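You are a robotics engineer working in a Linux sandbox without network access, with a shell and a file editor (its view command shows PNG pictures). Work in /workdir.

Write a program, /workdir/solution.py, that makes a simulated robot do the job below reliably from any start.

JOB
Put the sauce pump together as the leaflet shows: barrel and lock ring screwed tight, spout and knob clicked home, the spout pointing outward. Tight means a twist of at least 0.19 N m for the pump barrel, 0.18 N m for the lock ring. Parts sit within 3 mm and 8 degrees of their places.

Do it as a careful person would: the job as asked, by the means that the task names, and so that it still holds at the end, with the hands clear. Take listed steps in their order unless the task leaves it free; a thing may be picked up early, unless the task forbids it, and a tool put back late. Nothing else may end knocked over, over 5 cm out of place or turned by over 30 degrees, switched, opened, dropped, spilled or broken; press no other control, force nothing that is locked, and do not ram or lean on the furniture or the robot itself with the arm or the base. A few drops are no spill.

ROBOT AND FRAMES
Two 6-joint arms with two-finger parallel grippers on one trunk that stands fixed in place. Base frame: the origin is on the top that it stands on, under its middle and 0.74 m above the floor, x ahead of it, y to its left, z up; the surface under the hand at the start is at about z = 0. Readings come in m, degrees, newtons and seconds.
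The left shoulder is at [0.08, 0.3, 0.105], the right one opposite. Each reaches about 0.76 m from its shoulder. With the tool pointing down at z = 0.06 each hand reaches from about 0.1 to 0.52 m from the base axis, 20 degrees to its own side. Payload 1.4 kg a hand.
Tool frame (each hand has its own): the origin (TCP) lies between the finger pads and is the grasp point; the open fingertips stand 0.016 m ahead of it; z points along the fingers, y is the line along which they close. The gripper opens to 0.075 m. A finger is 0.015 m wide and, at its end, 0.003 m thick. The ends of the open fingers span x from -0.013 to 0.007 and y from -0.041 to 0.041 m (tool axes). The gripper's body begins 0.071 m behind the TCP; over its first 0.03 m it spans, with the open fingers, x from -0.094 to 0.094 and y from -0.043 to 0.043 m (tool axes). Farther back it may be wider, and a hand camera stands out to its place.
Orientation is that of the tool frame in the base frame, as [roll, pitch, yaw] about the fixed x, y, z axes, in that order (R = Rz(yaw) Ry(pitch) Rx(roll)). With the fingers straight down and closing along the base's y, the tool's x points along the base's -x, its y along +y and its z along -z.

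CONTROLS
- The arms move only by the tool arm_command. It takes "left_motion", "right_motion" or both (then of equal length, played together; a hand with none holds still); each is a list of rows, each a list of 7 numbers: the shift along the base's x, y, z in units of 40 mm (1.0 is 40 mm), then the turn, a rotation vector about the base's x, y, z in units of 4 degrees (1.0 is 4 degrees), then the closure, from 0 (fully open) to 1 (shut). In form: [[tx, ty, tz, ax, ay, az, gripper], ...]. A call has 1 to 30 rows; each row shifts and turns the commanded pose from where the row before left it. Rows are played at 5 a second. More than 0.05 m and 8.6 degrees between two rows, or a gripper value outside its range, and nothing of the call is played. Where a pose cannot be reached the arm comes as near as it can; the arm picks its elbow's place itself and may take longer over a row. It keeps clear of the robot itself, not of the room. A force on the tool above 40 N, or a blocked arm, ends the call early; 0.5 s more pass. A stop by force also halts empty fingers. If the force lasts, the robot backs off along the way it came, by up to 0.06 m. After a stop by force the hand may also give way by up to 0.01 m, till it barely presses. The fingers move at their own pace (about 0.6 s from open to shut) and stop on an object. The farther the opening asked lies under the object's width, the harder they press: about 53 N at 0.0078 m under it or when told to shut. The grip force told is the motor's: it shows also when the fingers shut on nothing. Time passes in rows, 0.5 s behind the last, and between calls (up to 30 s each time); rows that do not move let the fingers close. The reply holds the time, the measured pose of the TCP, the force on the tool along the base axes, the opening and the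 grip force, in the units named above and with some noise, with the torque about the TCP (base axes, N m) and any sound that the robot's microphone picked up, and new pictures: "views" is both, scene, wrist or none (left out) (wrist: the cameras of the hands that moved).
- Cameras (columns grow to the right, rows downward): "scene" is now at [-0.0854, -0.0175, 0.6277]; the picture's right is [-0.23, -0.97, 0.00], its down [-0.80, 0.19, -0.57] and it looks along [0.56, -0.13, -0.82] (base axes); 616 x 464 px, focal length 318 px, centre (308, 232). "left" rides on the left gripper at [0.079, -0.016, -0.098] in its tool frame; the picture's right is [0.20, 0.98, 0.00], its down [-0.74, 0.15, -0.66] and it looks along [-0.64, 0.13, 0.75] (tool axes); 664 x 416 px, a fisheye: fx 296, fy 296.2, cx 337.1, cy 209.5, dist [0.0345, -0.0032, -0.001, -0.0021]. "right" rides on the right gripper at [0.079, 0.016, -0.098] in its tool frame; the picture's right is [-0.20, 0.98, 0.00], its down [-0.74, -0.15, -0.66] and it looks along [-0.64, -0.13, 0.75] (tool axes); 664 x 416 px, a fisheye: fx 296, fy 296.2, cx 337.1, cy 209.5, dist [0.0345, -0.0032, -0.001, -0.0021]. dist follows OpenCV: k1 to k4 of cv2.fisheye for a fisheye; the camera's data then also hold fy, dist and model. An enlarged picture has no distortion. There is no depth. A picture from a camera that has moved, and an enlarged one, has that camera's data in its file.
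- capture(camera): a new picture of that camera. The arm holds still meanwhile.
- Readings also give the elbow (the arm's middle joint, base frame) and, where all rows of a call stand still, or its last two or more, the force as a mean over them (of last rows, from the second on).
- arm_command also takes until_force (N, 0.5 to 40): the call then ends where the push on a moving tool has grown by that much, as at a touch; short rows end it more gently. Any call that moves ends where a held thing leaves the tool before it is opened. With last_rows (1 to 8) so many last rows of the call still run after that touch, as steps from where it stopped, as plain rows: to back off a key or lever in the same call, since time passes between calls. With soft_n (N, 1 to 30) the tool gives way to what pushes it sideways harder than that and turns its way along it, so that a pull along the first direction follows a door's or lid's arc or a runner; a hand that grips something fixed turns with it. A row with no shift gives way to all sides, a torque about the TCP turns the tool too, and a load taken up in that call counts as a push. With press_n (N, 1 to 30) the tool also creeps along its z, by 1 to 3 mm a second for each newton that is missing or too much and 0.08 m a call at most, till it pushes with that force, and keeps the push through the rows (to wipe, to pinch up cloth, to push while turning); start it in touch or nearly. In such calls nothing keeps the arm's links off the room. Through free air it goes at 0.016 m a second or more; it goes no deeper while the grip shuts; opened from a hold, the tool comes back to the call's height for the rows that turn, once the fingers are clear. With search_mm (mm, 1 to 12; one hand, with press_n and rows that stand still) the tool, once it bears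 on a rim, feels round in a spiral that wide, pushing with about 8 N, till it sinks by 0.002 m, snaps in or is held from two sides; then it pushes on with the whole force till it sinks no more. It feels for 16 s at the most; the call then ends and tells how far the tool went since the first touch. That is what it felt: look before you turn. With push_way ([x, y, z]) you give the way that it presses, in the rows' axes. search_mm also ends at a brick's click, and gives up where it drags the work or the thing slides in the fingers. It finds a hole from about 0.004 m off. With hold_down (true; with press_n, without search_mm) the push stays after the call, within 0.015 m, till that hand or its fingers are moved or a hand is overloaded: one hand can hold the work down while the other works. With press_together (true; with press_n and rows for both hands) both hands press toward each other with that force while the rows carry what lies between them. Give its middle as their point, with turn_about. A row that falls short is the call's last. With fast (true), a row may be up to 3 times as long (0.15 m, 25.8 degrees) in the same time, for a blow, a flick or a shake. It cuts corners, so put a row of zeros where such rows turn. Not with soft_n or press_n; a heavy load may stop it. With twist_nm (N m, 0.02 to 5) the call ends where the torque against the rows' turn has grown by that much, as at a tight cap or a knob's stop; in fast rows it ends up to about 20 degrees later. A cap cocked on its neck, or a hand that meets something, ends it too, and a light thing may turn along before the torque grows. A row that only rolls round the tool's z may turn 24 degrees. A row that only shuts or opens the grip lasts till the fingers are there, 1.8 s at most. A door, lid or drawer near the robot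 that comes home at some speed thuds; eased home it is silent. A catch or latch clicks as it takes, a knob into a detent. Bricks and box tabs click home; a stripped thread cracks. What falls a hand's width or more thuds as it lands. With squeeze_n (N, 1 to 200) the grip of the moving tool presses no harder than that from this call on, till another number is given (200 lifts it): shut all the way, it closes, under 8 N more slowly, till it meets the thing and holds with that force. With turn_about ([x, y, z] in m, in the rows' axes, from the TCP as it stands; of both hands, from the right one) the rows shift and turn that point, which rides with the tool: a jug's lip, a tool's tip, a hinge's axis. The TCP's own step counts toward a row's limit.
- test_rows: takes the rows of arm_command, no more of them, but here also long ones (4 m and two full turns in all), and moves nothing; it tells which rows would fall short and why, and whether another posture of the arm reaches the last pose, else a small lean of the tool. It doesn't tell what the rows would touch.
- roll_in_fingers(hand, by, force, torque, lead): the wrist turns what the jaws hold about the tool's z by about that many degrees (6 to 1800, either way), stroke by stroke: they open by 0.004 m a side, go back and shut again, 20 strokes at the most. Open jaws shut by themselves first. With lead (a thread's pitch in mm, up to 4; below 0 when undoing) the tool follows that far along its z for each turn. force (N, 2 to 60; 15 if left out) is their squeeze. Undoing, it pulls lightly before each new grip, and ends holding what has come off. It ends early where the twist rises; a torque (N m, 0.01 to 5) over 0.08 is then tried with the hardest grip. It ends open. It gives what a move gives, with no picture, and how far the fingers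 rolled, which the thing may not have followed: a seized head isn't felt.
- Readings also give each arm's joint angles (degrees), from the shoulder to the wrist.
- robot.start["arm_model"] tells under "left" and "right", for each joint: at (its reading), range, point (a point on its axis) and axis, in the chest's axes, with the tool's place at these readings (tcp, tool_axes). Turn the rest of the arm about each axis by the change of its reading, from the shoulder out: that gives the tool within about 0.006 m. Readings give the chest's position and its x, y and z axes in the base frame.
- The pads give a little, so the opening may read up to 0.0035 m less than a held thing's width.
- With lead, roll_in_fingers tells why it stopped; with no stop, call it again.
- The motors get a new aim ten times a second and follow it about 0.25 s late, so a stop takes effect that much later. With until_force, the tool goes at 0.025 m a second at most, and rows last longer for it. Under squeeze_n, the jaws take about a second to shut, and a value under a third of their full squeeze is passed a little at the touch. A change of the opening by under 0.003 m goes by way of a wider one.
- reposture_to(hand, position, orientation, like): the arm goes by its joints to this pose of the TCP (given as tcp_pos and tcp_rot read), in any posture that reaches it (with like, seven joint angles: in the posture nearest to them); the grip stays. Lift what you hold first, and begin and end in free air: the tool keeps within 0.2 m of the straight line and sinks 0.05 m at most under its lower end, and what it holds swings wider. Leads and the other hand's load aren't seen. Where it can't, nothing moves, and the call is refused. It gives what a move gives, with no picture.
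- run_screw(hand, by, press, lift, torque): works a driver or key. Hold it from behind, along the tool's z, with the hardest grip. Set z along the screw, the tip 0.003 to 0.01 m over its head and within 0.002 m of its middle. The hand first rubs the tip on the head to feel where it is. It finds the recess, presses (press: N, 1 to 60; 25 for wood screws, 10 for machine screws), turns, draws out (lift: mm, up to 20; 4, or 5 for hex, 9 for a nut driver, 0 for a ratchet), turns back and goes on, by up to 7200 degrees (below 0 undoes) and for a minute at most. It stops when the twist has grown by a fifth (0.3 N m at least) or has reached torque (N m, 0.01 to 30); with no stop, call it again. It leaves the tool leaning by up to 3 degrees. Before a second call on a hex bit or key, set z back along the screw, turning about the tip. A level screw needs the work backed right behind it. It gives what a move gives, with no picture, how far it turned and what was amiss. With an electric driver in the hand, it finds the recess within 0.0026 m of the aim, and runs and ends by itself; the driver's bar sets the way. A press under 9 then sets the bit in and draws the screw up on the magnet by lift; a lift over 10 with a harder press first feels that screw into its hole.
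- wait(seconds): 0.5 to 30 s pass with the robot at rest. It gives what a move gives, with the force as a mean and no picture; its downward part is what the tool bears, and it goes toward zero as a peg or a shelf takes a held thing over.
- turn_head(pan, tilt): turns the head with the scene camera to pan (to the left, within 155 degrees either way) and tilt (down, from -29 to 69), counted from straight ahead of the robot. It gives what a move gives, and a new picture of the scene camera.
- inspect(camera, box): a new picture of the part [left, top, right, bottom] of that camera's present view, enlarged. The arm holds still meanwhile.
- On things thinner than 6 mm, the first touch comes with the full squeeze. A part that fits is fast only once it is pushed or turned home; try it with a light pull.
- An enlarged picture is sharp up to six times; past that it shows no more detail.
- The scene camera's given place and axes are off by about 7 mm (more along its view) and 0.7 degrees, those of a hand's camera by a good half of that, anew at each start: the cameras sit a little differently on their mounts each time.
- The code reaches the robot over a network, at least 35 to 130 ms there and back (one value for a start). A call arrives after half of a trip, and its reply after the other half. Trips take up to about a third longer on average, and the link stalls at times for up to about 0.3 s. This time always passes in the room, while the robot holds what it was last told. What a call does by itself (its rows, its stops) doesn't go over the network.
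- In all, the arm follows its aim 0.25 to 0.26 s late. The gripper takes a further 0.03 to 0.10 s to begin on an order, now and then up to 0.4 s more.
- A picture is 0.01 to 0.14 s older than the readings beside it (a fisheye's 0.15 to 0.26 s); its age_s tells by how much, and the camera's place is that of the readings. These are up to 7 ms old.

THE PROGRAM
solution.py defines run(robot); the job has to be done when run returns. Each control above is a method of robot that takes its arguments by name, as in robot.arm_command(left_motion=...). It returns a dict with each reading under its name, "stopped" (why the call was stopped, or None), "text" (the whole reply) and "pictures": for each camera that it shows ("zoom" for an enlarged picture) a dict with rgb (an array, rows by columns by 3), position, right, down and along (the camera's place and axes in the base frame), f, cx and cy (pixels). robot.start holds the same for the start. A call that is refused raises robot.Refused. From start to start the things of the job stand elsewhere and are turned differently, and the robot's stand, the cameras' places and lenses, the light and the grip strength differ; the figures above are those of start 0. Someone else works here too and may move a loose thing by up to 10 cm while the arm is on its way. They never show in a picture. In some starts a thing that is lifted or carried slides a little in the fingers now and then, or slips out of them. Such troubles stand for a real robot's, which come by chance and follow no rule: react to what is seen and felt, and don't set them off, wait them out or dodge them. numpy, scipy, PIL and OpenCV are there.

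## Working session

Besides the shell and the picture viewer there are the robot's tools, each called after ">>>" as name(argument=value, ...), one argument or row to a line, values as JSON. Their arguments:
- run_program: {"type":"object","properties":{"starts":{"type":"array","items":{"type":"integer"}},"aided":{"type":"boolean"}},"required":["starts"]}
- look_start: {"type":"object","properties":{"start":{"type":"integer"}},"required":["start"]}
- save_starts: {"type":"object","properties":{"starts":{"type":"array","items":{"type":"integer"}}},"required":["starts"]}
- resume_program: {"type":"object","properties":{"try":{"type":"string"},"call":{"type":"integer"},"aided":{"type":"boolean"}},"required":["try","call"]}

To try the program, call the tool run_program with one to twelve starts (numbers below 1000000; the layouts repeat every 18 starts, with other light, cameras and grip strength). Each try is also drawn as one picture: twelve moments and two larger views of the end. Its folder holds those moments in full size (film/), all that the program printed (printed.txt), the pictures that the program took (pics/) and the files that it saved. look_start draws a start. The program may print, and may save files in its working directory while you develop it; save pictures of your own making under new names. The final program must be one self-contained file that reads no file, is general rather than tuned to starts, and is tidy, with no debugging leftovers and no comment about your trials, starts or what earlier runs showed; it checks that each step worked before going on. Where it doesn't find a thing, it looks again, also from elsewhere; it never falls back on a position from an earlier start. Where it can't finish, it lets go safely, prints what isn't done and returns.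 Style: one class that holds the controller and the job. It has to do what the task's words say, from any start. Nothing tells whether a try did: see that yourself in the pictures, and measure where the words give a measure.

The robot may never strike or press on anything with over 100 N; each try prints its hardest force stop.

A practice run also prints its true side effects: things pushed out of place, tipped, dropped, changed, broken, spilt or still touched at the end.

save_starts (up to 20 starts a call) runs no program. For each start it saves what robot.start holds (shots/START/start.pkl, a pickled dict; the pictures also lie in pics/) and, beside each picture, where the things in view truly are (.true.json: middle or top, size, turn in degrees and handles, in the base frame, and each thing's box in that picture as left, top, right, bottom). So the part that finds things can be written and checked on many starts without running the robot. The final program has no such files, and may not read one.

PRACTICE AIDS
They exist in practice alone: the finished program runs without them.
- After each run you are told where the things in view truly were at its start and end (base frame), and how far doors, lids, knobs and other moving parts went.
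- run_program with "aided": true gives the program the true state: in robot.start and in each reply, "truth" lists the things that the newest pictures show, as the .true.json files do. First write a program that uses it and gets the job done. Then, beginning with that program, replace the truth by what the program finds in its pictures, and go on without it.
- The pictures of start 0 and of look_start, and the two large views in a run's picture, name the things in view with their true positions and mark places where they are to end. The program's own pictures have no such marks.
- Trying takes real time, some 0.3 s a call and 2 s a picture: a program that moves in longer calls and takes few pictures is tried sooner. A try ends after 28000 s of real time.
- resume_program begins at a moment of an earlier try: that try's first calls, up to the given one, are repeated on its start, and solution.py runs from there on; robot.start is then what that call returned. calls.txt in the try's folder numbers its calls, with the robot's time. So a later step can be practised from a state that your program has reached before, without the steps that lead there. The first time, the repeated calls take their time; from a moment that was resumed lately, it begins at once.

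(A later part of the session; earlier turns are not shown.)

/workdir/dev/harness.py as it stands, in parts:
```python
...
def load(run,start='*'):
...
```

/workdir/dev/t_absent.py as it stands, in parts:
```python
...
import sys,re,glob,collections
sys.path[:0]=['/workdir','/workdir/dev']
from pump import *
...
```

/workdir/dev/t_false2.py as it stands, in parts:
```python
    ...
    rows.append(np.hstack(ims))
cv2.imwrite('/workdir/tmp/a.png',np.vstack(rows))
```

>>> run_program(
  starts=[200,201,202,203,204,205],
  aided=true,
)

```text
start 200: the program ran to its end; ended at 1119 s after 566 calls; force stops 0; side effects: none; picture: runs/040_start200/film.png
truly, at the start (base frame, m): valve foot middle [0.139, 0.083, 0.022], turned -96.0 degrees; large ball middle [0.172, -0.049, 0.01], turned 118.0 degrees; small ball middle [0.295, -0.04, 0.007], turned -74.0 degrees; return spring middle [0.178, -0.105, 0.018], turned -111.0 degrees; plunger middle [0.454, 0.206, 0.05], turned 48.0 degrees; lid gasket middle [0.332, 0.041, 0.004], turned 168.0 degrees; pump lid middle [0.403, -0.084, 0.007], turned 9.0 degrees; portion collar middle [0.228, -0.088, 0.005], turned -74.0 degrees; portion collar middle [0.318, -0.267, 0.005], turned 172.0 degrees; pump barrel middle [0.212, 0.198, 0.05], turned -109.0 degrees; spout tube middle [0.41, -0.205, 0.068], turned 0.0 degrees; lock ring middle [0.414, -0.289, 0.009], turned 174.0 degrees; plunger knob middle [0.317, -0.329, 0.012], turned -163.0 degrees; drying block middle [0.33, -0.205, 0.017], turned -90.0 degrees; jet strainer middle [0.391, -0.453, 0.016], turned 90.0 degrees; jet strainer middle [0.347, -0.453, 0.016], turned 90.0 degrees
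truly, at the end (base frame, m): valve foot middle [0.151, 0.046, 0.022], turned 112.0 degrees; large ball middle [0.161, 0.023, 0.028], turned 105.0 degrees; small ball middle [0.139, 0.076, 0.025], turned -59.0 degrees; return spring middle [0.184, -0.058, 0.014], turned 165.0 degrees; plunger middle [0.454, 0.206, 0.05], turned 48.0 degrees; lid gasket middle [0.332, 0.042, 0.004], turned 168.0 degrees; pump lid middle [0.403, -0.084, 0.007], turned 9.0 degrees; portion collar middle [0.228, -0.088, 0.005], turned -74.0 degrees; portion collar middle [0.318, -0.267, 0.005], turned 172.0 degrees; pump barrel middle [0.16, 0.022, 0.068], turned -169.0 degrees; spout tube middle [0.41, -0.205, 0.068], turned 0.0 degrees; lock ring middle [0.414, -0.289, 0.009], turned 174.0 degrees; plunger knob middle [0.317, -0.329, 0.012], turned -163.0 degrees; jet strainer middle [0.259, -0.497, 0.016], turned 90.0 degrees; jet strainer middle [0.259, -0.453, 0.016], turned 90.0 degrees; spray header middle [0.305, -0.72, 0.02], turned -90.0 degrees
Trouble: the large ball slipped out of the fingers.
Trouble: the barrel slipped out of the fingers.
Trouble: the spring slipped out of the fingers.
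Trouble: no hand gets at the spring.
Trouble: no hand gets at the spring.
Trouble: no hand gets at the spring.
Trouble: no hand gets at the spring.
Trouble: no hand gets at the spring.
Trouble: no hand gets at the spring.
Not done: fitting the spring, fitting the plunger, fitting the gasket, fitting the lid, fitting the spout, fitting the ring, fitting the collar, fitting the second collar, fitting the knob.
calls 566 clock 939.9 cpu 316

start 201: the program ran to its end; ended at 1791 s after 973 calls; force stops 0; side effects: none; picture: runs/040_start201/film.png
truly, at the start (base frame, m): valve foot middle [0.464, 0.354, 0.022], turned 74.0 degrees; large ball middle [0.313, -0.046, 0.01], turned 102.0 degrees; small ball middle [0.331, 0.14, 0.007], turned 60.0 degrees; return spring middle [0.146, 0.094, 0.018], turned -84.0 degrees; plunger middle [0.258, 0.377, 0.05], turned -100.0 degrees; lid gasket middle [0.189, -0.019, 0.004], turned -144.0 degrees; pump lid middle [0.435, 0.159, 0.007], turned -81.0 degrees; portion collar middle [0.216, 0.146, 0.005], turned 33.0 degrees; portion collar middle [0.226, 0.071, 0.005], turned -170.0 degrees; pump barrel middle [0.07, 0.149, 0.05], turned -98.0 degrees; spout tube middle [0.427, -0.14, 0.068], turned -5.0 degrees; lock ring middle [0.274, 0.21, 0.009], turned -100.0 degrees; plunger knob middle [0.338, 0.08, 0.012], turned -109.0 degrees; jet strainer middle [0.391, -0.353, 0.016], turned 90.0 degrees; jet strainer middle [0.347, -0.353, 0.016], turned 90.0 degrees; jet strainer middle [0.391, -0.397, 0.016], turned 90.0 degrees
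truly, at the end (base frame, m): valve foot middle [0.151, -0.035, 0.022], turned 111.0 degrees; large ball middle [0.162, -0.06, 0.028], turned 123.0 degrees; small ball middle [0.14, -0.005, 0.025], turned 23.0 degrees; return spring middle [0.16, -0.059, 0.048], turned 125.0 degrees; plunger middle [0.161, -0.06, 0.116], turned 163.0 degrees; lid gasket middle [0.161, -0.06, 0.09], turned -123.0 degrees; pump lid middle [0.152, -0.037, 0.101], turned 112.0 degrees; portion collar middle [0.161, -0.06, 0.142], turned 9.0 degrees; portion collar middle [0.161, -0.06, 0.132], turned -177.0 degrees; pump barrel middle [0.161, -0.06, 0.068], turned -106.0 degrees; spout tube middle [0.13, 0.019, 0.097], turned 111.0 degrees; lock ring middle [0.161, -0.06, 0.117], turned -163.0 degrees; plunger knob middle [0.161, -0.06, 0.167], turned -88.0 degrees; spray header middle [0.305, -0.62, 0.02], turned -90.0 degrees; jet strainer middle [0.259, -0.397, 0.016], turned 90.0 degrees; jet strainer middle [0.259, -0.353, 0.016], turned 90.0 degrees
Trouble: the spring slipped out of the fingers.
Trouble: the plunger slipped out of the fingers.
Trouble: the lid slipped out of the fingers.
Trouble: the lid slipped out of the fingers.
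Trouble: the lid slipped out of the fingers.
Trouble: the lid slipped out of the fingers.
The pump is put together.
calls 973 clock 1789.0 cpu 296

start 202: the program ran to its end; ended at 618 s after 309 calls; force stops 0; side effects: none; picture: runs/040_start202/film.png
truly, at the start (base frame, m): valve foot middle [0.258, 0.014, 0.022], turned 73.0 degrees; large ball middle [0.181, -0.294, 0.01], turned -118.0 degrees; small ball middle [0.399, -0.11, 0.007], turned 90.0 degrees; return spring middle [0.29, 0.111, 0.018], turned 134.0 degrees; plunger middle [0.384, 0.287, 0.05], turned -32.0 degrees; lid gasket middle [0.201, 0.212, 0.004], turned 65.0 degrees; pump lid middle [0.369, 0.072, 0.007], turned -92.0 degrees; portion collar middle [0.18, -0.041, 0.005], turned -172.0 degrees; portion collar middle [0.181, 0.008, 0.005], turned 122.0 degrees; pump barrel middle [0.292, 0.219, 0.05], turned 48.0 degrees; spout tube middle [0.331, -0.173, 0.068], turned 1.0 degrees; lock ring middle [0.003, -0.127, 0.009], turned 60.0 degrees; plunger knob middle [0.364, -0.041, 0.012], turned -44.0 degrees; jet strainer middle [0.341, -0.403, 0.016], turned 90.0 degrees; jet strainer middle [0.297, -0.403, 0.016], turned 90.0 degrees; jet strainer middle [0.341, -0.447, 0.016], turned 90.0 degrees
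truly, at the end (base frame, m): valve foot middle [0.258, 0.014, 0.022], turned 73.0 degrees; large ball middle [0.251, -0.011, 0.028], turned -13.0 degrees; small ball middle [0.267, 0.045, 0.025], turned -48.0 degrees; return spring middle [0.29, 0.111, 0.018], turned 134.0 degrees; plunger middle [0.384, 0.287, 0.05], turned -32.0 degrees; lid gasket middle [0.201, 0.212, 0.004], turned 65.0 degrees; pump lid middle [0.369, 0.072, 0.007], turned -92.0 degrees; portion collar middle [0.369, -0.086, 0.005], turned 126.0 degrees; portion collar middle [0.211, 0.149, 0.005], turned 137.0 degrees; pump barrel middle [0.342, -0.058, 0.024], turned 163.0 degrees; spout tube middle [0.331, -0.173, 0.068], turned 1.0 degrees; lock ring middle [0.003, -0.127, 0.009], turned 60.0 degrees; plunger knob middle [0.386, -0.041, 0.012], turned -46.0 degrees; spray header middle [0.255, -0.67, 0.02], turned -90.0 degrees; jet strainer middle [0.209, -0.447, 0.016], turned 90.0 degrees; strainer block middle [0.275, -0.425, 0.007], turned -90.0 degrees
Trouble: the barrel slipped out of the fingers.
Trouble: the pump is not where it was.
Trouble: the pump is not where it was.
Trouble: the pump is not where it was.
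Trouble: the pump is not where it was.
Trouble: the pump is not where it was.
Trouble: the pump is not where it was.
Not done: fitting the barrel, fitting the spring, fitting the plunger, fitting the gasket, fitting the lid, fitting the spout, fitting the ring, fitting the collar, fitting the second collar, fitting the knob.
calls 309 clock 430.4 cpu 239

start 203: the program ran to its end; ended at 866 s after 431 calls; force stops 0; side effects: none; picture: runs/040_start203/film.png
truly, at the start (base frame, m): valve foot middle [0.298, 0.014, 0.022], turned -136.0 degrees; large ball middle [0.198, 0.149, 0.01], turned 86.0 degrees; small ball middle [0.336, 0.17, 0.007], turned -145.0 degrees; return spring middle [0.497, 0.331, 0.018], turned -135.0 degrees; plunger middle [0.304, 0.31, 0.05], turned -173.0 degrees; lid gasket middle [0.138, 0.044, 0.004], turned 102.0 degrees; pump lid middle [0.443, 0.137, 0.007], turned -88.0 degrees; portion collar middle [0.186, -0.04, 0.005], turned -126.0 degrees; portion collar middle [0.215, -0.211, 0.005], turned 174.0 degrees; pump barrel middle [0.281, 0.173, 0.05], turned -167.0 degrees; spout tube middle [0.449, -0.13, 0.068], turned 2.0 degrees; lock ring middle [0.42, -0.025, 0.009], turned -109.0 degrees; plunger knob middle [0.268, -0.271, 0.012], turned 168.0 degrees; jet strainer middle [0.391, -0.353, 0.016], turned 90.0 degrees; jet strainer middle [0.347, -0.353, 0.016], turned 90.0 degrees; jet strainer middle [0.391, -0.397, 0.016], turned 90.0 degrees
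truly, at the end (base frame, m): valve foot middle [0.22, 0.024, 0.027], turned 90.0 degrees; large ball middle [0.2, 0.148, 0.01], turned 87.0 degrees; return spring middle [0.497, 0.331, 0.018], turned -135.0 degrees; plunger middle [0.304, 0.31, 0.05], turned -173.0 degrees; lid gasket middle [0.203, 0.076, 0.005], turned 105.0 degrees; pump lid middle [0.443, 0.137, 0.007], turned -88.0 degrees; portion collar middle [0.24, -0.121, 0.005], turned -141.0 degrees; portion collar middle [0.215, -0.211, 0.005], turned 174.0 degrees; pump barrel middle [0.281, 0.173, 0.05], turned -167.0 degrees; spout tube middle [0.449, -0.13, 0.068], turned 2.0 degrees; lock ring middle [0.42, -0.025, 0.009], turned -109.0 degrees; plunger knob middle [0.268, -0.271, 0.012], turned 168.0 degrees; spray header middle [0.305, -0.62, 0.02], turned -90.0 degrees; jet strainer middle [0.259, -0.397, 0.016], turned 90.0 degrees
Trouble: the foot does not rest where it was put.
Trouble: the pump is not where it was.
Trouble: the pump is not where it was.
Trouble: the pump is not where it was.
Trouble: the pump is not where it was.
Trouble: the pump is not where it was.
Trouble: the pump is not where it was.
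Trouble: the pump is not where it was.
Not done: fitting the large ball, fitting the small ball, fitting the barrel, fitting the spring, fitting the plunger, fitting the gasket, fitting the lid, fitting the spout, fitting the ring, fitting the collar, fitting the second collar, fitting the knob.
calls 431 clock 866.0 cpu 262

start 204: the program ran to its end; ended at 1643 s after 894 calls; force stops 0; side effects: none; picture: runs/040_start204/film.png
truly, at the start (base frame, m): valve foot middle [0.271, -0.071, 0.022], turned -32.0 degrees; large ball middle [0.146, -0.152, 0.01], turned 158.0 degrees; small ball middle [0.269, -0.249, 0.007], turned 14.0 degrees; return spring middle [0.35, 0.016, 0.018], turned -166.0 degrees; plunger middle [0.43, -0.008, 0.05], turned 22.0 degrees; lid gasket middle [0.153, 0.044, 0.004], turned 123.0 degrees; pump lid middle [0.389, 0.089, 0.007], turned 1.0 degrees; portion collar middle [0.41, -0.299, 0.005], turned 63.0 degrees; portion collar middle [0.436, -0.243, 0.005], turned 92.0 degrees; pump barrel middle [0.275, 0.208, 0.05], turned 132.0 degrees; spout tube middle [0.443, -0.182, 0.068], turned -4.0 degrees; lock ring middle [0.405, 0.233, 0.009], turned -112.0 degrees; plunger knob middle [0.172, -0.205, 0.012], turned 81.0 degrees; drying block middle [0.363, -0.176, 0.017], turned -94.0 degrees; jet strainer middle [0.391, -0.453, 0.016], turned 90.0 degrees; jet strainer middle [0.347, -0.453, 0.016], turned 90.0 degrees
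truly, at the end (base frame, m): valve foot middle [0.254, -0.031, 0.022], turned 71.0 degrees; large ball middle [0.246, -0.056, 0.028], turned 159.0 degrees; plunger middle [0.246, -0.055, 0.116], turned 35.0 degrees; lid gasket middle [0.246, -0.055, 0.09], turned 104.0 degrees; pump lid middle [0.254, -0.032, 0.101], turned 71.0 degrees; portion collar middle [0.246, -0.055, 0.142], turned 120.0 degrees; portion collar middle [0.246, -0.055, 0.132], turned 132.0 degrees; pump barrel middle [0.246, -0.055, 0.068], turned 69.0 degrees; spout tube middle [0.273, 0.024, 0.097], turned 71.0 degrees; lock ring middle [0.246, -0.055, 0.118], turned -173.0 degrees; plunger knob middle [0.246, -0.055, 0.167], turned 137.0 degrees; jet strainer middle [0.259, -0.497, 0.016], turned 90.0 degrees; jet strainer middle [0.259, -0.453, 0.016], turned 90.0 degrees; spray header middle [0.305, -0.72, 0.02], turned -90.0 degrees; jet strainer middle [0.303, -0.497, 0.016], turned 90.0 degrees; jet strainer middle [0.303, -0.453, 0.016], turned 90.0 degrees
Trouble: the barrel slipped out of the fingers.
Trouble: the ring slipped out of the fingers.
Trouble: the collar slipped out of the fingers.
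The pump is put together.
calls 894 clock 1641.4 cpu 223

start 205: the program ran to its end; ended at 1182 s after 600 calls; force stops 0; side effects: none; picture: runs/040_start205/film.png
truly, at the start (base frame, m): valve foot middle [0.291, -0.075, 0.022], turned 105.0 degrees; large ball middle [0.365, -0.063, 0.01], turned -92.0 degrees; small ball middle [0.315, -0.315, 0.007], turned 84.0 degrees; return spring middle [0.352, 0.142, 0.018], turned 178.0 degrees; plunger middle [0.36, 0.058, 0.05], turned -164.0 degrees; lid gasket middle [0.212, 0.173, 0.004], turned 38.0 degrees; pump lid middle [0.439, -0.043, 0.007], turned -93.0 degrees; portion collar middle [0.229, -0.323, 0.005], turned -173.0 degrees; portion collar middle [0.415, -0.292, 0.005], turned -65.0 degrees; pump barrel middle [0.369, 0.248, 0.05], turned 138.0 degrees; spout tube middle [0.363, -0.237, 0.068], turned -20.0 degrees; lock ring middle [0.353, -0.388, 0.009], turned 75.0 degrees; plunger knob middle [0.08, -0.117, 0.012], turned 105.0 degrees; drying block middle [0.288, -0.209, 0.017], turned -110.0 degrees; jet strainer middle [0.391, -0.503, 0.016], turned 90.0 degrees; jet strainer middle [0.347, -0.503, 0.016], turned 90.0 degrees
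truly, at the end (base frame, m): valve foot middle [0.22, 0.029, 0.022], turned 91.0 degrees; large ball middle [0.221, 0.003, 0.028], turned -76.0 degrees; return spring middle [0.22, 0.002, 0.048], turned 142.0 degrees; plunger middle [0.22, 0.003, 0.116], turned -149.0 degrees; lid gasket middle [0.22, 0.003, 0.09], turned 17.0 degrees; pump lid middle [0.22, 0.028, 0.101], turned 93.0 degrees; portion collar middle [0.229, -0.323, 0.005], turned -173.0 degrees; portion collar middle [0.415, -0.292, 0.005], turned -65.0 degrees; pump barrel middle [0.221, 0.003, 0.068], turned 77.0 degrees; spout tube middle [0.406, -0.075, 0.008], turned 87.0 degrees; lock ring middle [0.353, -0.388, 0.009], turned 75.0 degrees; plunger knob middle [0.08, -0.117, 0.012], turned 105.0 degrees; jet strainer middle [0.259, -0.547, 0.016], turned 90.0 degrees; jet strainer middle [0.259, -0.503, 0.016], turned 90.0 degrees; jet strainer middle [0.303, -0.547, 0.016], turned 90.0 degrees; jet strainer middle [0.303, -0.503, 0.016], turned 90.0 degrees
Trouble: the spring slipped out of the fingers.
Trouble: the spout slipped out of the fingers.
Trouble: no hand gets at the spout.
Trouble: no hand gets at the spout.
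Trouble: no hand gets at the spout.
Trouble: no hand gets at the spout.
Trouble: no hand gets at the spout.
Trouble: no hand gets at the spout.
Not done: fitting the spout, fitting the ring, fitting the collar, fitting the second collar, fitting the knob.
calls 600 clock 979.6 cpu 381
```

```bash
cd /workdir && grep -v "^\[[0-9]*\]   find" runs/040_start203/log.txt | cut -c1-220 | head -50; grep "find" runs/040_start203/log.txt | head -30
```

```text
[0] PLAN DROP {'knob', 'spout', 'plunger'}
[0] ## checkpoint survey clock 0.0 cpu 0
[18]   fit spout 0.63 at [ 421.05 -131.08    4.06] d [0.3  0.18 0.06] w [-0.28  0.09 -1.07]
[18]   fit spout 0.63 at [ 421.06 -131.08    4.06] d [0.31 0.15 0.06] w [-0.27  0.13  0.95]
[18] ## checkpoint calibrate_left clock 17.2 cpu 19
[55] ## checkpoint calibrate_right clock 111.1 cpu 27
[94] ## checkpoint lay_foot clock 191.0 cpu 35
[99]   LOOK [346. 164.   0.] 0.08 from [-75.97  17.11 256.26]
[99] PICK collar right tilt 0 merit 3.0 at [185.65 -39.88]
[106]   fit collar 0.89 at [186.26 -40.48   0.  ] d [ 0.61 -0.6   0.  ] w [ 0. -0. -0.]
[113]   fit collar 0.80 at [186.6  -39.97  22.98] d [0.02 0.08 0.27] w [ 0.24 -0.14  0.  ]
[113] SETDOWN merit 3.0 to [ 240. -120.    0.] tilt 0 q [ 43.06  12.22 116.01  54.16  -1.85  -2.48]
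[116]   fit collar 0.83 at [ 239.08 -119.9    25.21] d [-0.05 -0.03  0.06] w [-0.04  0.06  0.  ]
[122]   fit collar 0.89 at [ 239.39 -120.77    0.  ] d [-0.61 -0.77  0.  ] w [ 0. -0.  0.]
[122] PICK foot left tilt 0 merit 2.6 at [316.09  32.16]
[129]   fit foot 0.65 at [315.99  31.46   0.  ] d [-0.1 -0.7  0. ] w [-0.   -0.   -0.28]
[137]   fit foot 0.68 at [316.97  34.49  50.86] d [-0.18 -0.24  0.14] w [-0.08  0.02 -0.07]
[137] SETDOWN merit 2.9 to [220.   0.   0.] tilt 0 q [-65.06  20.4  103.6   52.15  -0.13  23.86]
[140]   fit foot 0.68 at [219.97  -6.05  58.53] d [-0.05  0.17  0.07] w [0.08 0.05 0.01]
[146]    ! {'until_force': 8} ["left joints allow a turn about the tool's z of: [90.0, -150.0]", "stopped in row 4 (left hand): the force on the tool changed by as much as was asked; the commanded pose now lies on the ro
[149]   fit foot 0.34 at [220.8   -2.44   0.  ] d [ 0.8  -2.44  0.  ] w [-0.   -0.    0.22]
[149] TROUBLE the foot does not rest where it was put ['lay_foot', 'set_down', 'set_down']
[164]   fit spout 0.62 at [ 421.05 -131.06    4.07] d [0.36 0.18 0.07] w [-0.25  0.14 -1.01]
[164]   fit spout 0.63 at [ 421.07 -131.07    4.08] d [0.39 0.13 0.08] w [-0.25  0.18  1.01]
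[165]   pump 0.54 at [221.47  -2.68  -0.  ] 88.1 d [-0.14 -0.01 -0.  ] w [ 0.    0.   -0.33]
[165]   pump 0.54 at [221.47  -2.68  -0.  ] 88.1 d [-0.14 -0.01 -0.  ] w [ 0.    0.   -0.33]
[165]   pump 0.54 at [221.45  -2.68  -0.  ] 88.1 d [-0.15 -0.01 -0.  ] w [ 0.    0.   14.63]
[165]   pump 0.56 at [221.51  -2.72  -0.  ] 89.2 d [-0.09 -0.05  0.  ] w [  0.     0.   -14.26]
[165] ## checkpoint large_ball clock 308.5 cpu 66
[165] PICK large ball left tilt 0 merit 2.9 at [197.7  148.87]
[170]   fit large ball 0.77 at [197.93 149.44  -0.  ] d [ 0.22  0.57 -0.  ] w [-0.  0.  0.]
[176] BRING merit 1.8 to [221.47  -2.68  29.5 ] q [-63.52  25.04  89.96  61.15  -0.1   -2.7 ]
[179]   pump 0.39 at [220.74  -3.71   0.02] 88.1 d [-0.73 -1.03  0.02] w [ 0.   -0.01 -0.04]
[179]   pump 0.40 at [220.7   -3.83  -0.  ] 87.8 d [-0.77 -1.15 -0.  ] w [ 0.    0.   -0.31]
[179]   pump 0.38 at [220.73  -3.5    0.  ] 87.1 d [-0.74 -0.82  0.  ] w [-0.    0.   14.05]
[179]   pump 0.38 at [221.13  -2.92   0.  ] 91.5 d [-0.34 -0.23  0.  ] w [ -0.     0.   -11.62]
[179] TROUBLE the pump is not where it was ['install', 'insert', 'insert', 'put_in', 'align', '<lambda>', 'sight_seat', 'fit_pump', 'fit_pump']
[179] SETDOWN merit 2.9 to [197.93 149.44  -0.  ] tilt 0 q [-54.64  -2.96 131.48  47.91  -0.18  19.28]
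[187]   fit large ball 0.78 at [198.44 148.94  -0.  ] d [ 0.51 -0.5  -0.  ] w [0. 0. 0.]
[202]   fit spout 0.62 at [ 421.01 -131.05    4.06] d [0.34 0.18 0.06] w [-0.27  0.14 -1.15]
[202]   fit spout 0.62 at [ 421.05 -131.05    4.07] d [0.38 0.15 0.07] w [-0.25  0.18  0.94]
[203]   pump 0.54 at [221.47  -2.69  -0.  ] 88.1 d [-0.12  0.01 -0.  ] w [ 0.    0.   -0.33]
[203]   pump 0.54 at [221.47  -2.69  -0.  ] 88.1 d [-0.12  0.   -0.  ] w [ 0.    0.   -0.32]
[203]   pump 0.55 at [221.47  -2.69  -0.  ] 88.3 d [-0.11  0.01 -0.  ] w [-0.    0.   14.87]
[203]   pump 0.56 at [221.52  -2.74  -0.  ] 89.2 d [-0.06 -0.04  0.  ] w [  0.     0.   -14.24]
[204]   pump 0.54 at [221.46  -2.69  -0.  ] 88.1 d [-0.  0. -0.] w [ 0.  0. -0.]
[204]   pump 0.54 at [221.47  -2.69  -0.  ] 88.1 d [-0. -0. -0.] w [ 0.    0.   -0.01]
[204]   pump 0.54 at [221.45  -2.68  -0.  ] 88.0 d [-0.02  0.01 -0.  ] w [ 0.    0.   14.93]
[204]   pump 0.56 at [221.51  -2.7   -0.  ] 88.9 d [ 0.05 -0.01  0.  ] w [  0.     0.   -14.12]
[204] PICK large ball left tilt 10 merit 2.9 at [198.1  148.36]
[18]   find lid 0.87 [442.45 161.89] -88 1.6s
[18]   find stand 0.80 [ 421.75 -131.23] 2 0.9s
[18]   find barrel 0.64 [280.92 172.57] 0 2.6s
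[18]   find foot 0.63 [316.09  32.16] -136 2.0s
[18]   find plunger 0.76 [303.66 310.05] -0 2.0s
[18]   find gasket 0.96 [137.89  44.53] -0 0.8s
[18]   find knob 0.77 [ 268.12 -270.51] 0 0.7s
[18]   find ring 0.61 [419.31 -25.3 ] 0 2.4s
[18]   find collar 0.92 [185.65 -39.88] -0 0.7s
[18]   find second collar 0.84 [ 214.47 -210.47] 0 0.7s
[18]   find spring 0.41 [498.93 332.52] -55 1.0s
[18]   find large ball 0.59 [197.74 148.89] -0 0.5s
[18]   find small ball 0.13 [480.91 320.66] 0 0.5s
[99]   find small ball 0.79 [336.46 170.78] -0 0.1s
[164]   find lid 0.87 [442.45 161.88] -88 2.1s
[164]   find stand 0.80 [ 421.68 -131.2 ] 2 1.2s
[164]   find barrel 0.64 [280.9  172.57] 0 3.3s
[164]   find foot 0.61 [221.61  -2.67] 88 2.4s
[164]   find plunger 0.76 [303.67 310.06] -0 2.3s
[164]   find gasket 0.00 
[164]   find knob 0.76 [ 268.07 -270.51] 0 0.7s
[164]   find ring 0.60 [419.29 -25.3 ] 0 2.8s
[164]   find collar 0.92 [ 239.54 -120.57] 0 0.8s
[164]   find second collar 0.84 [ 214.47 -210.48] 0 0.8s
[164]   find spring 0.41 [498.89 332.49] -56 1.2s
[164]   find large ball 0.61 [197.7  148.87] -0 0.5s
[164]   find small ball 0.11 [480.93 320.44] 0 0.5s
[202]   find lid 0.87 [442.63 161.93] -88 1.2s
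[202]   find stand 0.80 [ 421.67 -131.2 ] 2 1.3s
[202]   find barrel 0.64 [280.92 172.57] 0 3.4s
```

View /workdir/runs/040_start203/film.png

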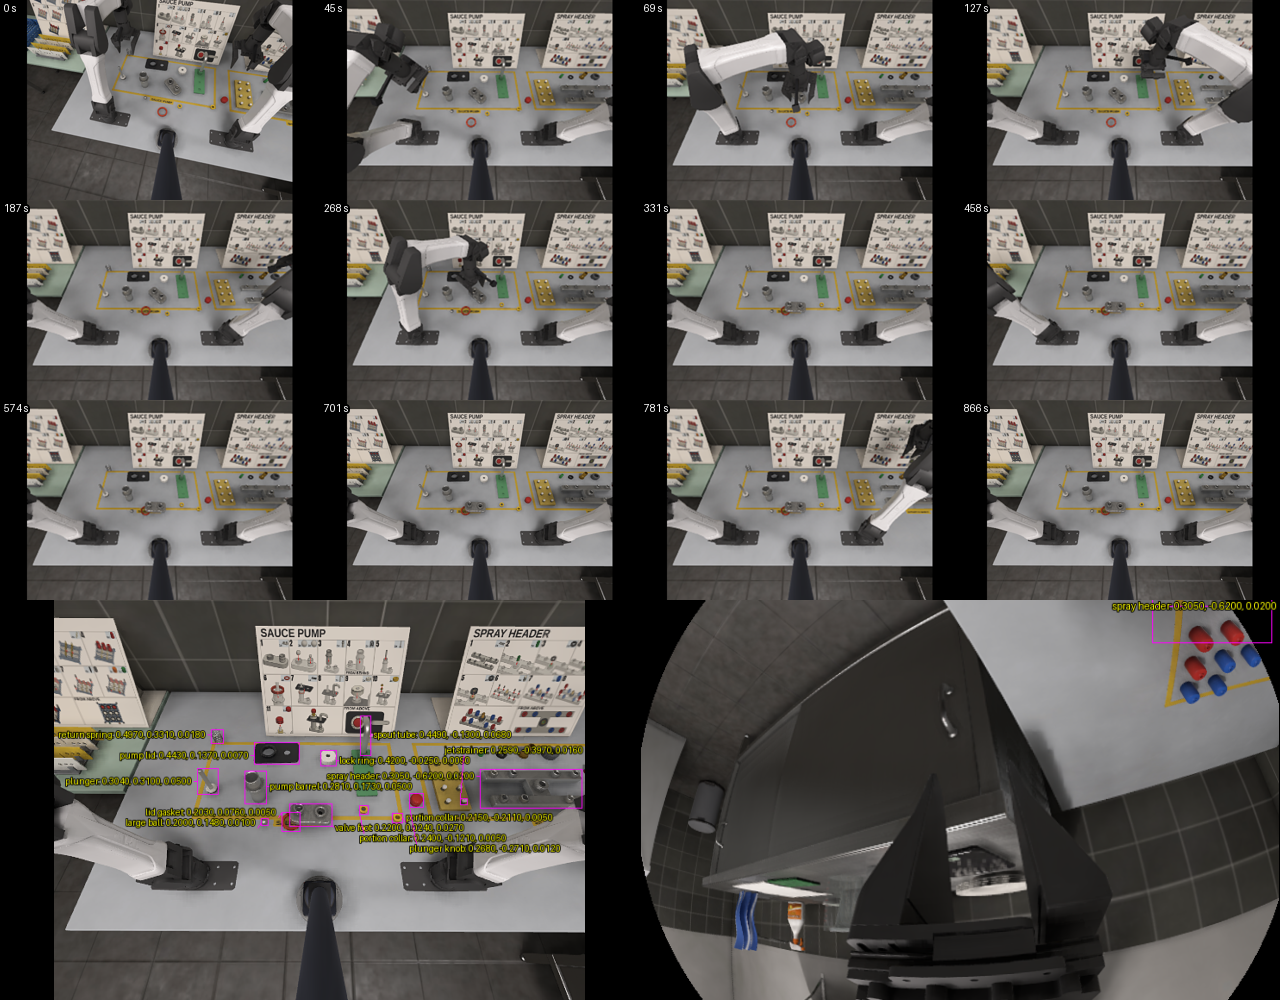

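```bash
cd /workdir && grep -h "TROUBLE" runs/03[4-9]_*/log.txt | sed 's/^\[[0-9]*\] //' | cut -c1-60 | sort | uniq -c | sort -rn | head -30
```

```text
      6 TROUBLE the spout is nowhere to be seen ['install', 'lay_foo
      6 TROUBLE the plunger is nowhere to be seen ['install', 'lay_f
      5 TROUBLE the foot is not where it was ['lay_foot', 'fetch', '
      5 TROUBLE something is in the way of the left hand ['install',
      5 TROUBLE arm_command was refused: row 10 steps farther than a
      4 TROUBLE the spring is not where it was ['install', 'insert',
      3 TROUBLE the spring is nowhere to be seen ['install', 'lay_fo
      3 TROUBLE no hand gets at the large ball ['install', 'insert',
      2 TROUBLE the spring slipped out of the fingers ['install', 'i
      2 TROUBLE the small ball cannot be lined up with its seat ['in
      2 TROUBLE the ring slipped out of the fingers ['install', 'ins
      1 TROUBLE the spring is not in the pump ['install', 'confirm_i
      1 TROUBLE the spout does not sit right ['install', 'confirm', 
      1 TROUBLE the second collar slipped out of the fingers ['insta
      1 TROUBLE the ring is not where it was ['lay_foot', 'set_aside
      1 TROUBLE the ring is not where it was ['install', 'lay_foot',
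      1 TROUBLE the pump is not where it was ['install', 'screw', 'r
      1 TROUBLE the pump is not where it was ['install', 'insert', '
      1 TROUBLE the plunger slipped out of the fingers ['install', '
      1 TROUBLE the lid is not where it was ['install', 'insert', 'i
      1 TROUBLE the foot slipped out of the fingers ['lay_foot', 'se
      1 TROUBLE the barrel does not come tight ['install', 'screw']
```

```bash
cd /workdir && for s in 200 202 205; do echo == $s; grep -E "DROP|TROUBLE|fallen|PICK|SETDOWN|LOOK|SITS" runs/040_start$s/log.txt | cut -c1-170 | sed -n '1,45p' | awk '/DROP [a-z]/{f=1} f' | head -32; done
```

```text
== 200
[158] DROP large ball from [171.96 -47.69  32.14]
[160] TROUBLE the large ball slipped out of the fingers ['install', 'insert', 'insert', 'hover_load', 'hover_load', 'hover', 'travel', 'play']
[178] PICK large ball left tilt 0 merit 2.3 at [172.48 -47.69]
[208]   LOOK [179.82  19.76  30.09] 0.03 from [ -8.98  19.87 140.29]
[211]   SITS large ball True
[212] PICK small ball left tilt 0 merit 3.0 at [294.18 -40.33]
[242]   LOOK [179.96  77.95  45.01] 0.03 from [  2.81  23.73 140.13]
[245]   SITS small ball True
[246] PICK barrel left tilt 10 merit 2.9 at [212.07 197.89]
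[259] DROP barrel from [201.74  64.79  67.82]
[261] TROUBLE the barrel slipped out of the fingers ['install', 'insert', 'insert', 'hover_load', 'hover_load', 'hover', 'travel', 'play']
[277]   find barrel fallen 0.60 [255.46 103.98] -50 15.4s
[278] PICK foot left tilt 10 merit 2.8 at [180.04  20.02]
[291] SETDOWN merit 2.5 to [160.  20.   0.] tilt 10 q [-69.34   4.24 123.26  43.03   0.91  -0.1 ]
[303] PICK barrel right tilt 32 merit 2.0 at [255.46 103.98]
[317] SETDOWN merit 2.9 to [330. 150.   0.] tilt 53 q [ 58.47  20.2  102.     2.93  -2.9   -2.03]
[327] PICK barrel left tilt 10 merit 2.7 at [330.74 148.32]
[457]   SITS barrel True
[458] PICK spring left tilt 10 merit 2.9 at [ 177.31 -105.18]
[471] DROP spring from [175.8  -84.42 115.99]
[473] TROUBLE the spring slipped out of the fingers ['install', 'insert', 'insert', 'hover_load', 'hover_load', 'hover', 'travel', 'play']
[489]   find spring fallen 0.56 [179.14 -75.11] 75 4.1s
[491] TROUBLE no hand gets at the spring ['install', 'insert', 'insert', 'fetch', 'unblock']
[504]   find spring fallen 0.56 [179.11 -75.1 ] 75 4.0s
[506] TROUBLE no hand gets at the spring ['install', 'insert', 'insert', 'fetch', 'unblock']
[519]   find spring fallen 0.56 [179.08 -75.1 ] 75 4.0s
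[521] TROUBLE no hand gets at the spring ['install', 'insert', 'insert', 'fetch', 'unblock']
[534]   find spring fallen 0.56 [178.98 -75.08] 75 4.2s
[536] TROUBLE no hand gets at the spring ['install', 'insert', 'insert', 'fetch', 'unblock']
[549]   find spring fallen 0.56 [179.07 -75.11] 75 4.6s
[551] TROUBLE no hand gets at the spring ['install', 'insert', 'insert', 'fetch', 'unblock']
[564]   find spring fallen 0.55 [179.08 -75.13] 75 4.3s
== 202
[218] DROP barrel from [286.35  58.19  69.44]
[220] TROUBLE the barrel slipped out of the fingers ['install', 'insert', 'insert', 'hover_load', 'hover_load', 'hover', 'travel', 'play']
[236]   find barrel fallen 0.43 [ 311.14 -167.75] 76 13.1s
[239] TROUBLE the pump is not where it was ['install', 'sits_right', 'sits_right', 'see_pump', 'fit_pump', 'fit_pump']
[252]   find knob fallen 0.36 [389.87 -42.49] 166 2.4s
[252]   find collar fallen 0.26 [ 434.09 -190.42] 170 3.6s
[253] TROUBLE in start_over the pump is not where it was ['start_over', 'see_pump', 'fit_pump', 'fit_pump']
[266]   find knob fallen 0.36 [389.91 -42.51] 165 2.2s
[266]   find collar fallen 0.27 [ 434.14 -190.23] 171 3.8s
[267] TROUBLE in start_over the pump is not where it was ['start_over', 'see_pump', 'fit_pump', 'fit_pump']
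[280]   find knob fallen 0.36 [390.09 -40.49] 175 2.2s
[280]   find collar fallen 0.27 [ 433.99 -190.49] 170 3.4s
[281] TROUBLE in start_over the pump is not where it was ['start_over', 'see_pump', 'fit_pump', 'fit_pump']
[294]   find knob fallen 0.37 [389.94 -42.48] 165 2.2s
[294]   find collar fallen 0.27 [ 434.07 -190.31] 170 3.5s
[295] TROUBLE in start_over the pump is not where it was ['start_over', 'see_pump', 'fit_pump', 'fit_pump']
[308]   find knob fallen 0.36 [390.08 -40.47] 175 2.5s
[308]   find collar fallen 0.27 [ 434.07 -190.41] 170 3.9s
[309] TROUBLE in start_over the pump is not where it was ['start_over', 'see_pump', 'fit_pump', 'fit_pump']
== 205
[329] DROP spring from [352.68 141.56 107.11]
[331] TROUBLE the spring slipped out of the fingers ['install', 'insert', 'insert', 'hover_load', 'hover_load', 'hover', 'travel', 'play']
[349] PICK spring left tilt 10 merit 2.5 at [352.41 141.54]
[380]   LOOK [220.65   1.12 118.08] 0.03 from [-22.33  -3.73 131.54]
[383]   SITS spring True
[384] PICK plunger right tilt 20 merit 3.0 at [359.3   57.66]
[415]   SITS plunger True
[416] PICK gasket right tilt 20 merit 3.0 at [211.48 172.46]
[448]   SITS gasket True
[449] PICK lid left tilt 30 merit 2.2 at [440.62 -18.48]
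[490]   SITS lid True
[491] PICK spout right tilt 18 merit 2.8 at [ 336.73 -227.34]
[505] DROP spout from [ 341.55 -103.61  144.93]
[507] TROUBLE the spout slipped out of the fingers ['install', 'insert', 'insert', 'hover_load', 'hover_load', 'hover', 'travel', 'play']
[523]   find spout fallen 0.68 [340.53 -97.72] -3 22.1s
[525] TROUBLE no hand gets at the spout ['install', 'insert', 'insert', 'fetch', 'unblock']
[538]   find spout fallen 0.68 [340.48 -97.65] -3 22.8s
[540] TROUBLE no hand gets at the spout ['install', 'insert', 'insert', 'fetch', 'unblock']
[553]   find spout fallen 0.68 [340.41 -97.64] -3 24.4s
[555] TROUBLE no hand gets at the spout ['install', 'insert', 'insert', 'fetch', 'unblock']
[568]   find spout fallen 0.68 [340.47 -97.65] -3 23.3s
[570] TROUBLE no hand gets at the spout ['install', 'insert', 'insert', 'fetch', 'unblock']
[583]   find spout fallen 0.68 [340.53 -97.73] -3 23.0s
[585] TROUBLE no hand gets at the spout ['install', 'insert', 'insert', 'fetch', 'unblock']
[598]   find spout fallen 0.68 [340.46 -97.65] -3 22.0s
[600] TROUBLE no hand gets at the spout ['install', 'insert', 'insert', 'fetch', 'unblock']
```

```bash
cd /workdir && for s in 201 204; do echo == $s; grep -E "DROP|TROUBLE|fallen|PICK|SETDOWN|SITS.*False|lid " runs/040_start$s/log.txt | grep -v " T:" | cut -c1-150 | awk '/DROP [a-z]/{f=1} f' | head -60; done; ls runs/040_start202/film | tail -5
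```

```text
== 201
[361] DROP spring from [162.8    8.65 121.1 ]
[363] TROUBLE the spring slipped out of the fingers ['install', 'insert', 'insert', 'hover_load', 'hover_load', 'hover', 'travel', 'play']
[379]   find lid 0.86 [431.21 184.08] -80 1.2s
[379]   find spring fallen 0.49 [225.45  44.78] -151 4.8s
[381] PICK spring right tilt 24 merit 1.7 at [225.45  44.78]
[393] SETDOWN merit 0.7 to [270. 120.   0.] tilt 66 q [  86.2    38.99   96.44   29.37   66.46 -108.1 ]
[404] PICK spring right tilt 10 merit 3.0 at [270.16 117.42]
[438] PICK plunger left tilt 20 merit 3.0 at [257.56 376.52]
[450] DROP plunger from [267.57 363.51  45.2 ]
[452] TROUBLE the plunger slipped out of the fingers ['install', 'insert', 'insert', 'hover_load', 'hover_load', 'hover', 'travel', 'play']
[467]   find lid 0.87 [431.09 184.11] -80 1.1s
[469] PICK plunger left tilt 30 merit 2.4 at [268.42 363.22]
[501] PICK gasket right tilt 15 merit 2.9 at [ 208.64 -181.91]
[532] ## checkpoint lid clock 984.6 cpu 142
[532] PICK lid left tilt 20 merit 2.4 at [431.09 184.11]
[537]   fit lid 0.80 at [429.3  182.63   0.  ] d [-1.79 -1.47  0.  ] w [ 0.   -0.   -0.42]
[544] TROUBLE the lid slipped out of the fingers ['install', 'insert', 'insert', 'fetch', 'pick', 'pick', 'withdraw', 'move', 'play']
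[560]   find lid 0.86 [430.59 185.5 ] -80 1.4s
[562] PICK lid left tilt 20 merit 2.2 at [430.59 185.5 ]
[567]   fit lid 0.83 at [429.07 184.21  -0.  ] d [-1.52 -1.29 -0.  ] w [ 0.   0.  -0.2]
[574]   fit lid 0.77 at [427.98 185.93  21.95] d [0.32 0.51 0.11] w [ 0.03 -0.03  0.17]
[575] DROP lid from [444.36 178.71  46.48]
[577] TROUBLE the lid slipped out of the fingers ['install', 'insert', 'insert', 'hover_load', 'hover_load', 'hover', 'travel', 'play']
[593]   find lid 0.85 [446.15 182.07] -80 1.3s
[595] PICK lid left tilt 20 merit 1.2 at [446.15 182.07]
[600]   fit lid 0.82 at [444.93 181.78   0.  ] d [-1.21 -0.3   0.  ] w [ 0.   -0.   -0.16]
[607]   fit lid 0.84 at [443.73 180.93  22.5 ] d [-0.24 -1.25 -0.07] w [ 0.11  0.05 -0.01]
[608] TROUBLE the lid slipped out of the fingers ['install', 'insert', 'insert', 'hover_load', 'hover_load', 'hover', 'travel', 'travel', 'play']
[624]   find lid 0.86 [459.03 215.27] -89 1.2s
[626] PICK lid left tilt 20 merit 2.1 at [459.03 215.27]
[631]   fit lid 0.86 at [458.13 215.31   0.  ] d [-0.9   0.04  0.  ] w [ 0.   -0.   -0.24]
[638] TROUBLE the lid slipped out of the fingers ['install', 'insert', 'insert', 'fetch', 'pick', 'pick', 'withdraw', 'move', 'play']
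[654]   find lid 0.84 [459.15 219.37] -87 1.2s
[656] PICK lid left tilt 20 merit 1.9 at [459.15 219.37]
[661]   fit lid 0.77 at [457.39 218.61   0.  ] d [-1.76 -0.77  0.  ] w [ 0.    0.   -0.23]
[668]   fit lid 0.83 at [457.82 217.5   22.39] d [-0.14 -1.39  0.43] w [ 0.23  0.23 -0.36]
[672]   fit lid 0.83 at [161.14 -59.73 175.79] d [ 0.02 -0.05 -0.14] w [-0.12 -0.04 -0.09]
[677]   fit lid 0.81 at [160.26 -60.8  120.3 ] d [ 0.05 -0.07 -0.02] w [-0.01 -0.01  0.02]
[682] LOWER lid True [-0.54  0.32  0.75]  p [158.07 -55.39 116.63] F [1.7, -1.3, 2.0] M [-0.01, 0.01, 0.01] w 49.0
[687]   fit lid 0.82 at [161.11 -59.87  93.95] d [ 0.11 -0.   -0.05] w [0.   0.09 0.01]
[687]   fit lid 0.81 at [161.27 -59.89  93.62] d [ 0.16 -0.03 -0.33] w [-0.01  0.06  0.04]
[687]   SITS lid True
[688] PICK spout right tilt 18 merit 2.8 at [ 399.5  -137.76]
[721]   fit lid 0.82 at [161.32 -59.88  93.96] d [ 0.21  0.01 -0.04] w [0.01 0.11 0.26]
[722] PICK ring left tilt 20 merit 3.0 at [273.92 209.94]
[879]   fit lid 0.83 at [161.29 -59.74  93.95] d [ 0.29  0.04 -0.05] w [-0.02  0.2   0.06]
[880] PICK collar left tilt 20 merit 2.9 at [225.94  71.5 ]
[910]   fit lid 0.84 at [161.3  -59.75  93.95] d [ 0.32  0.04 -0.05] w [-0.01  0.19  0.02]
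[911] PICK second collar left tilt 20 merit 3.0 at [216.02 145.92]
[941]   fit lid 0.84 at [161.3  -59.75  93.96] d [ 0.33  0.02 -0.04] w [-0.01  0.19  0.01]
[942] PICK knob right tilt 20 merit 3.0 at [337.74  79.7 ]
[972]   fit lid 0.82 at [161.34 -59.7   93.97] d [ 0.42  0.03 -0.03] w [-0.   0.2  0.1]
== 204
[212] DROP barrel from [282.25 121.31  66.74]
[214] TROUBLE the barrel slipped out of the fingers ['install', 'insert', 'insert', 'hover_load', 'hover_load', 'hover', 'travel', 'play']
[230]   find lid 0.80 [363.87  89.21] 1 1.3s
[231] PICK foot left tilt 0 merit 2.4 at [240.79   1.1 ]
[244] SETDOWN merit 2.2 to [240. -40.   0.] tilt 0 q [-62.16  31.41  87.82  61.57   1.38  27.1 ]
[256] PICK barrel left tilt 20 merit 2.9 at [283.21 120.25]
[406] PICK spring right tilt 10 merit 2.8 at [347.88  15.7 ]
[441] PICK plunger right tilt 20 merit 3.0 at [429.55  -7.95]
[474] PICK gasket right tilt 15 merit 3.0 at [152.68  43.52]
[505] ## checkpoint lid clock 932.2 cpu 114
[505] PICK lid right tilt 15 merit 2.6 at [363.87  89.21]
[510]   fit lid 0.89 at [362.97  89.88  -0.  ] d [-0.9   0.67 -0.  ] w [ 0.   -0.    0.07]
[518]   fit lid 0.83 at [363.36  89.67  24.6 ] d [ 1.08 -0.35  2.19] w [-0.19 -0.16  0.32]
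[521]   fit lid 0.85 at [245.62 -52.77 174.4 ] d [-0.16 -0.12  0.13] w [-0.05  0.02  0.07]
[526]   fit lid 0.84 at [246.29 -53.57 120.24] d [-0.03 -0.05  0.08] w [-0.04 -0.01 -0.03]
[531] LOWER lid True [-0.12 -0.02  0.64]  p [242.66 -59.   115.1 ] F [0.0, -0.7, 0.7] M [0.01, 0.0, -0.02] w 47.6
[536]   fit lid 0.88 at [246.15 -54.47  93.94] d [ 0.06 -0.1  -0.06] w [-0.04  0.07  0.  ]
[536]   fit lid 0.88 at [246.31 -54.5   93.68] d [ 0.16 -0.03 -0.26] w [-0.02 -0.01 -0.01]
[536]   SITS lid True
[537] PICK spout right tilt 18 merit 2.9 at [ 415.31 -179.85]
[570]   fit lid 0.84 at [246.16 -54.4   93.93] d [ 0.05 -0.04 -0.07] w [-0.04  0.08 -0.06]
[571] PICK ring left tilt 20 merit 3.0 at [404.44 233.28]
[585] DROP ring from [388.19 134.91 184.24]
[587] TROUBLE the ring slipped out of the fingers ['install', 'insert', 'insert', 'hover_load', 'hover_load', 'hover', 'travel', 'play']
[604]   fit lid 0.84 at [246.14 -54.4   93.93] d [ 0.08 -0.05 -0.07] w [-0.05  0.08  0.04]
[605]   fit lid 0.85 at [246.14 -54.4   93.94] d [ 0.12 -0.07 -0.06] w [-0.05  0.08  0.06]
[605] PICK ring left tilt 30 merit 2.8 at [386.23 135.25]
[766]   fit lid 0.90 at [246.12 -55.37  93.94] d [ 0.13 -0.09 -0.06] w [-0.07  0.11 -0.07]
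[767] PICK collar right tilt 15 merit 2.7 at [ 435.83 -242.95]
[780] DROP collar from [ 441.02 -242.45  147.63]
[782] TROUBLE the collar slipped out of the fingers ['install', 'insert', 'insert', 'hover_load', 'hover_load', 'hover', 'travel', 'play']
[799]   fit lid 0.90 at [246.12 -55.37  93.94] d [ 0.15 -0.08 -0.06] w [-0.08  0.11  0.01]
[800]   fit lid 0.90 at [246.11 -55.38  93.94] d [ 0.17 -0.09 -0.06] w [-0.07  0.1   0.02]
[800] PICK collar right tilt 20 merit 2.5 at [ 460.81 -247.44]
[831]   fit lid 0.90 at [246.13 -55.33  93.97] d [ 0.25 -0.08 -0.03] w [-0.06  0.12  0.08]
[832] PICK second collar right tilt 15 merit 3.0 at [ 409.88 -298.61]
[863]   fit lid 0.90 at [246.11 -55.33  93.98] d [ 0.32 -0.06 -0.02] w [-0.06  0.13  0.07]
[864] PICK knob right tilt 20 merit 2.7 at [ 171.3  -204.41]
[893]   fit lid 0.90 at [246.05 -55.36  94.01] d [ 0.41 -0.12  0.01] w [-0.06  0.12  0.11]
07_332s.png
08_393s.png
09_464s.png
10_556s.png
11_618s.png
```

```bash
cd /workdir && cat > dev/shot.py <<'E'
"""dev: the last whole scene pictures (or a call's picture) of some tries side by side: run/start[/call] ..."""
import sys;sys.path[:0]=['/workdir','/workdir/dev']
from harness import *
import cv2
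ims=[]
for a in sys.argv[1:]:
    k=list(map(int,a.split('/')));L=load(*k[:2])
    es=[e for e in L['log'] if e['reply']['pictures'] and (e['n']==k[2] if len(k)>2 else e['name']=='capture' and e['args']['camera']=='scene')]
    im=cv2.imread(es[-1]['file'])
    if len(k)==2: im=cv2.resize(im[90:330,140:460],None,fx=2,fy=2,interpolation=cv2.INTER_CUBIC)
    im=cv2.resize(im,(640,int(640*im.shape[0]/im.shape[1])));im=np.pad(im,((0,max(0,484-len(im))),(0,0),(0,0)))[:484]
    cv2.putText(im,a,(5,18),0,.6,(0,255,255),1,cv2.LINE_AA);ims.append(im)
ims+=[0*ims[0]]*(len(ims)%2)
cv2.imwrite('/workdir/tmp/a.png',np.vstack([np.hstack(ims[i:i+2]) for i in range(0,len(ims),2)]))
E
python3 dev/shot.py 40/200 40/202 40/205 40/202/239
```

```text
(no output)
```

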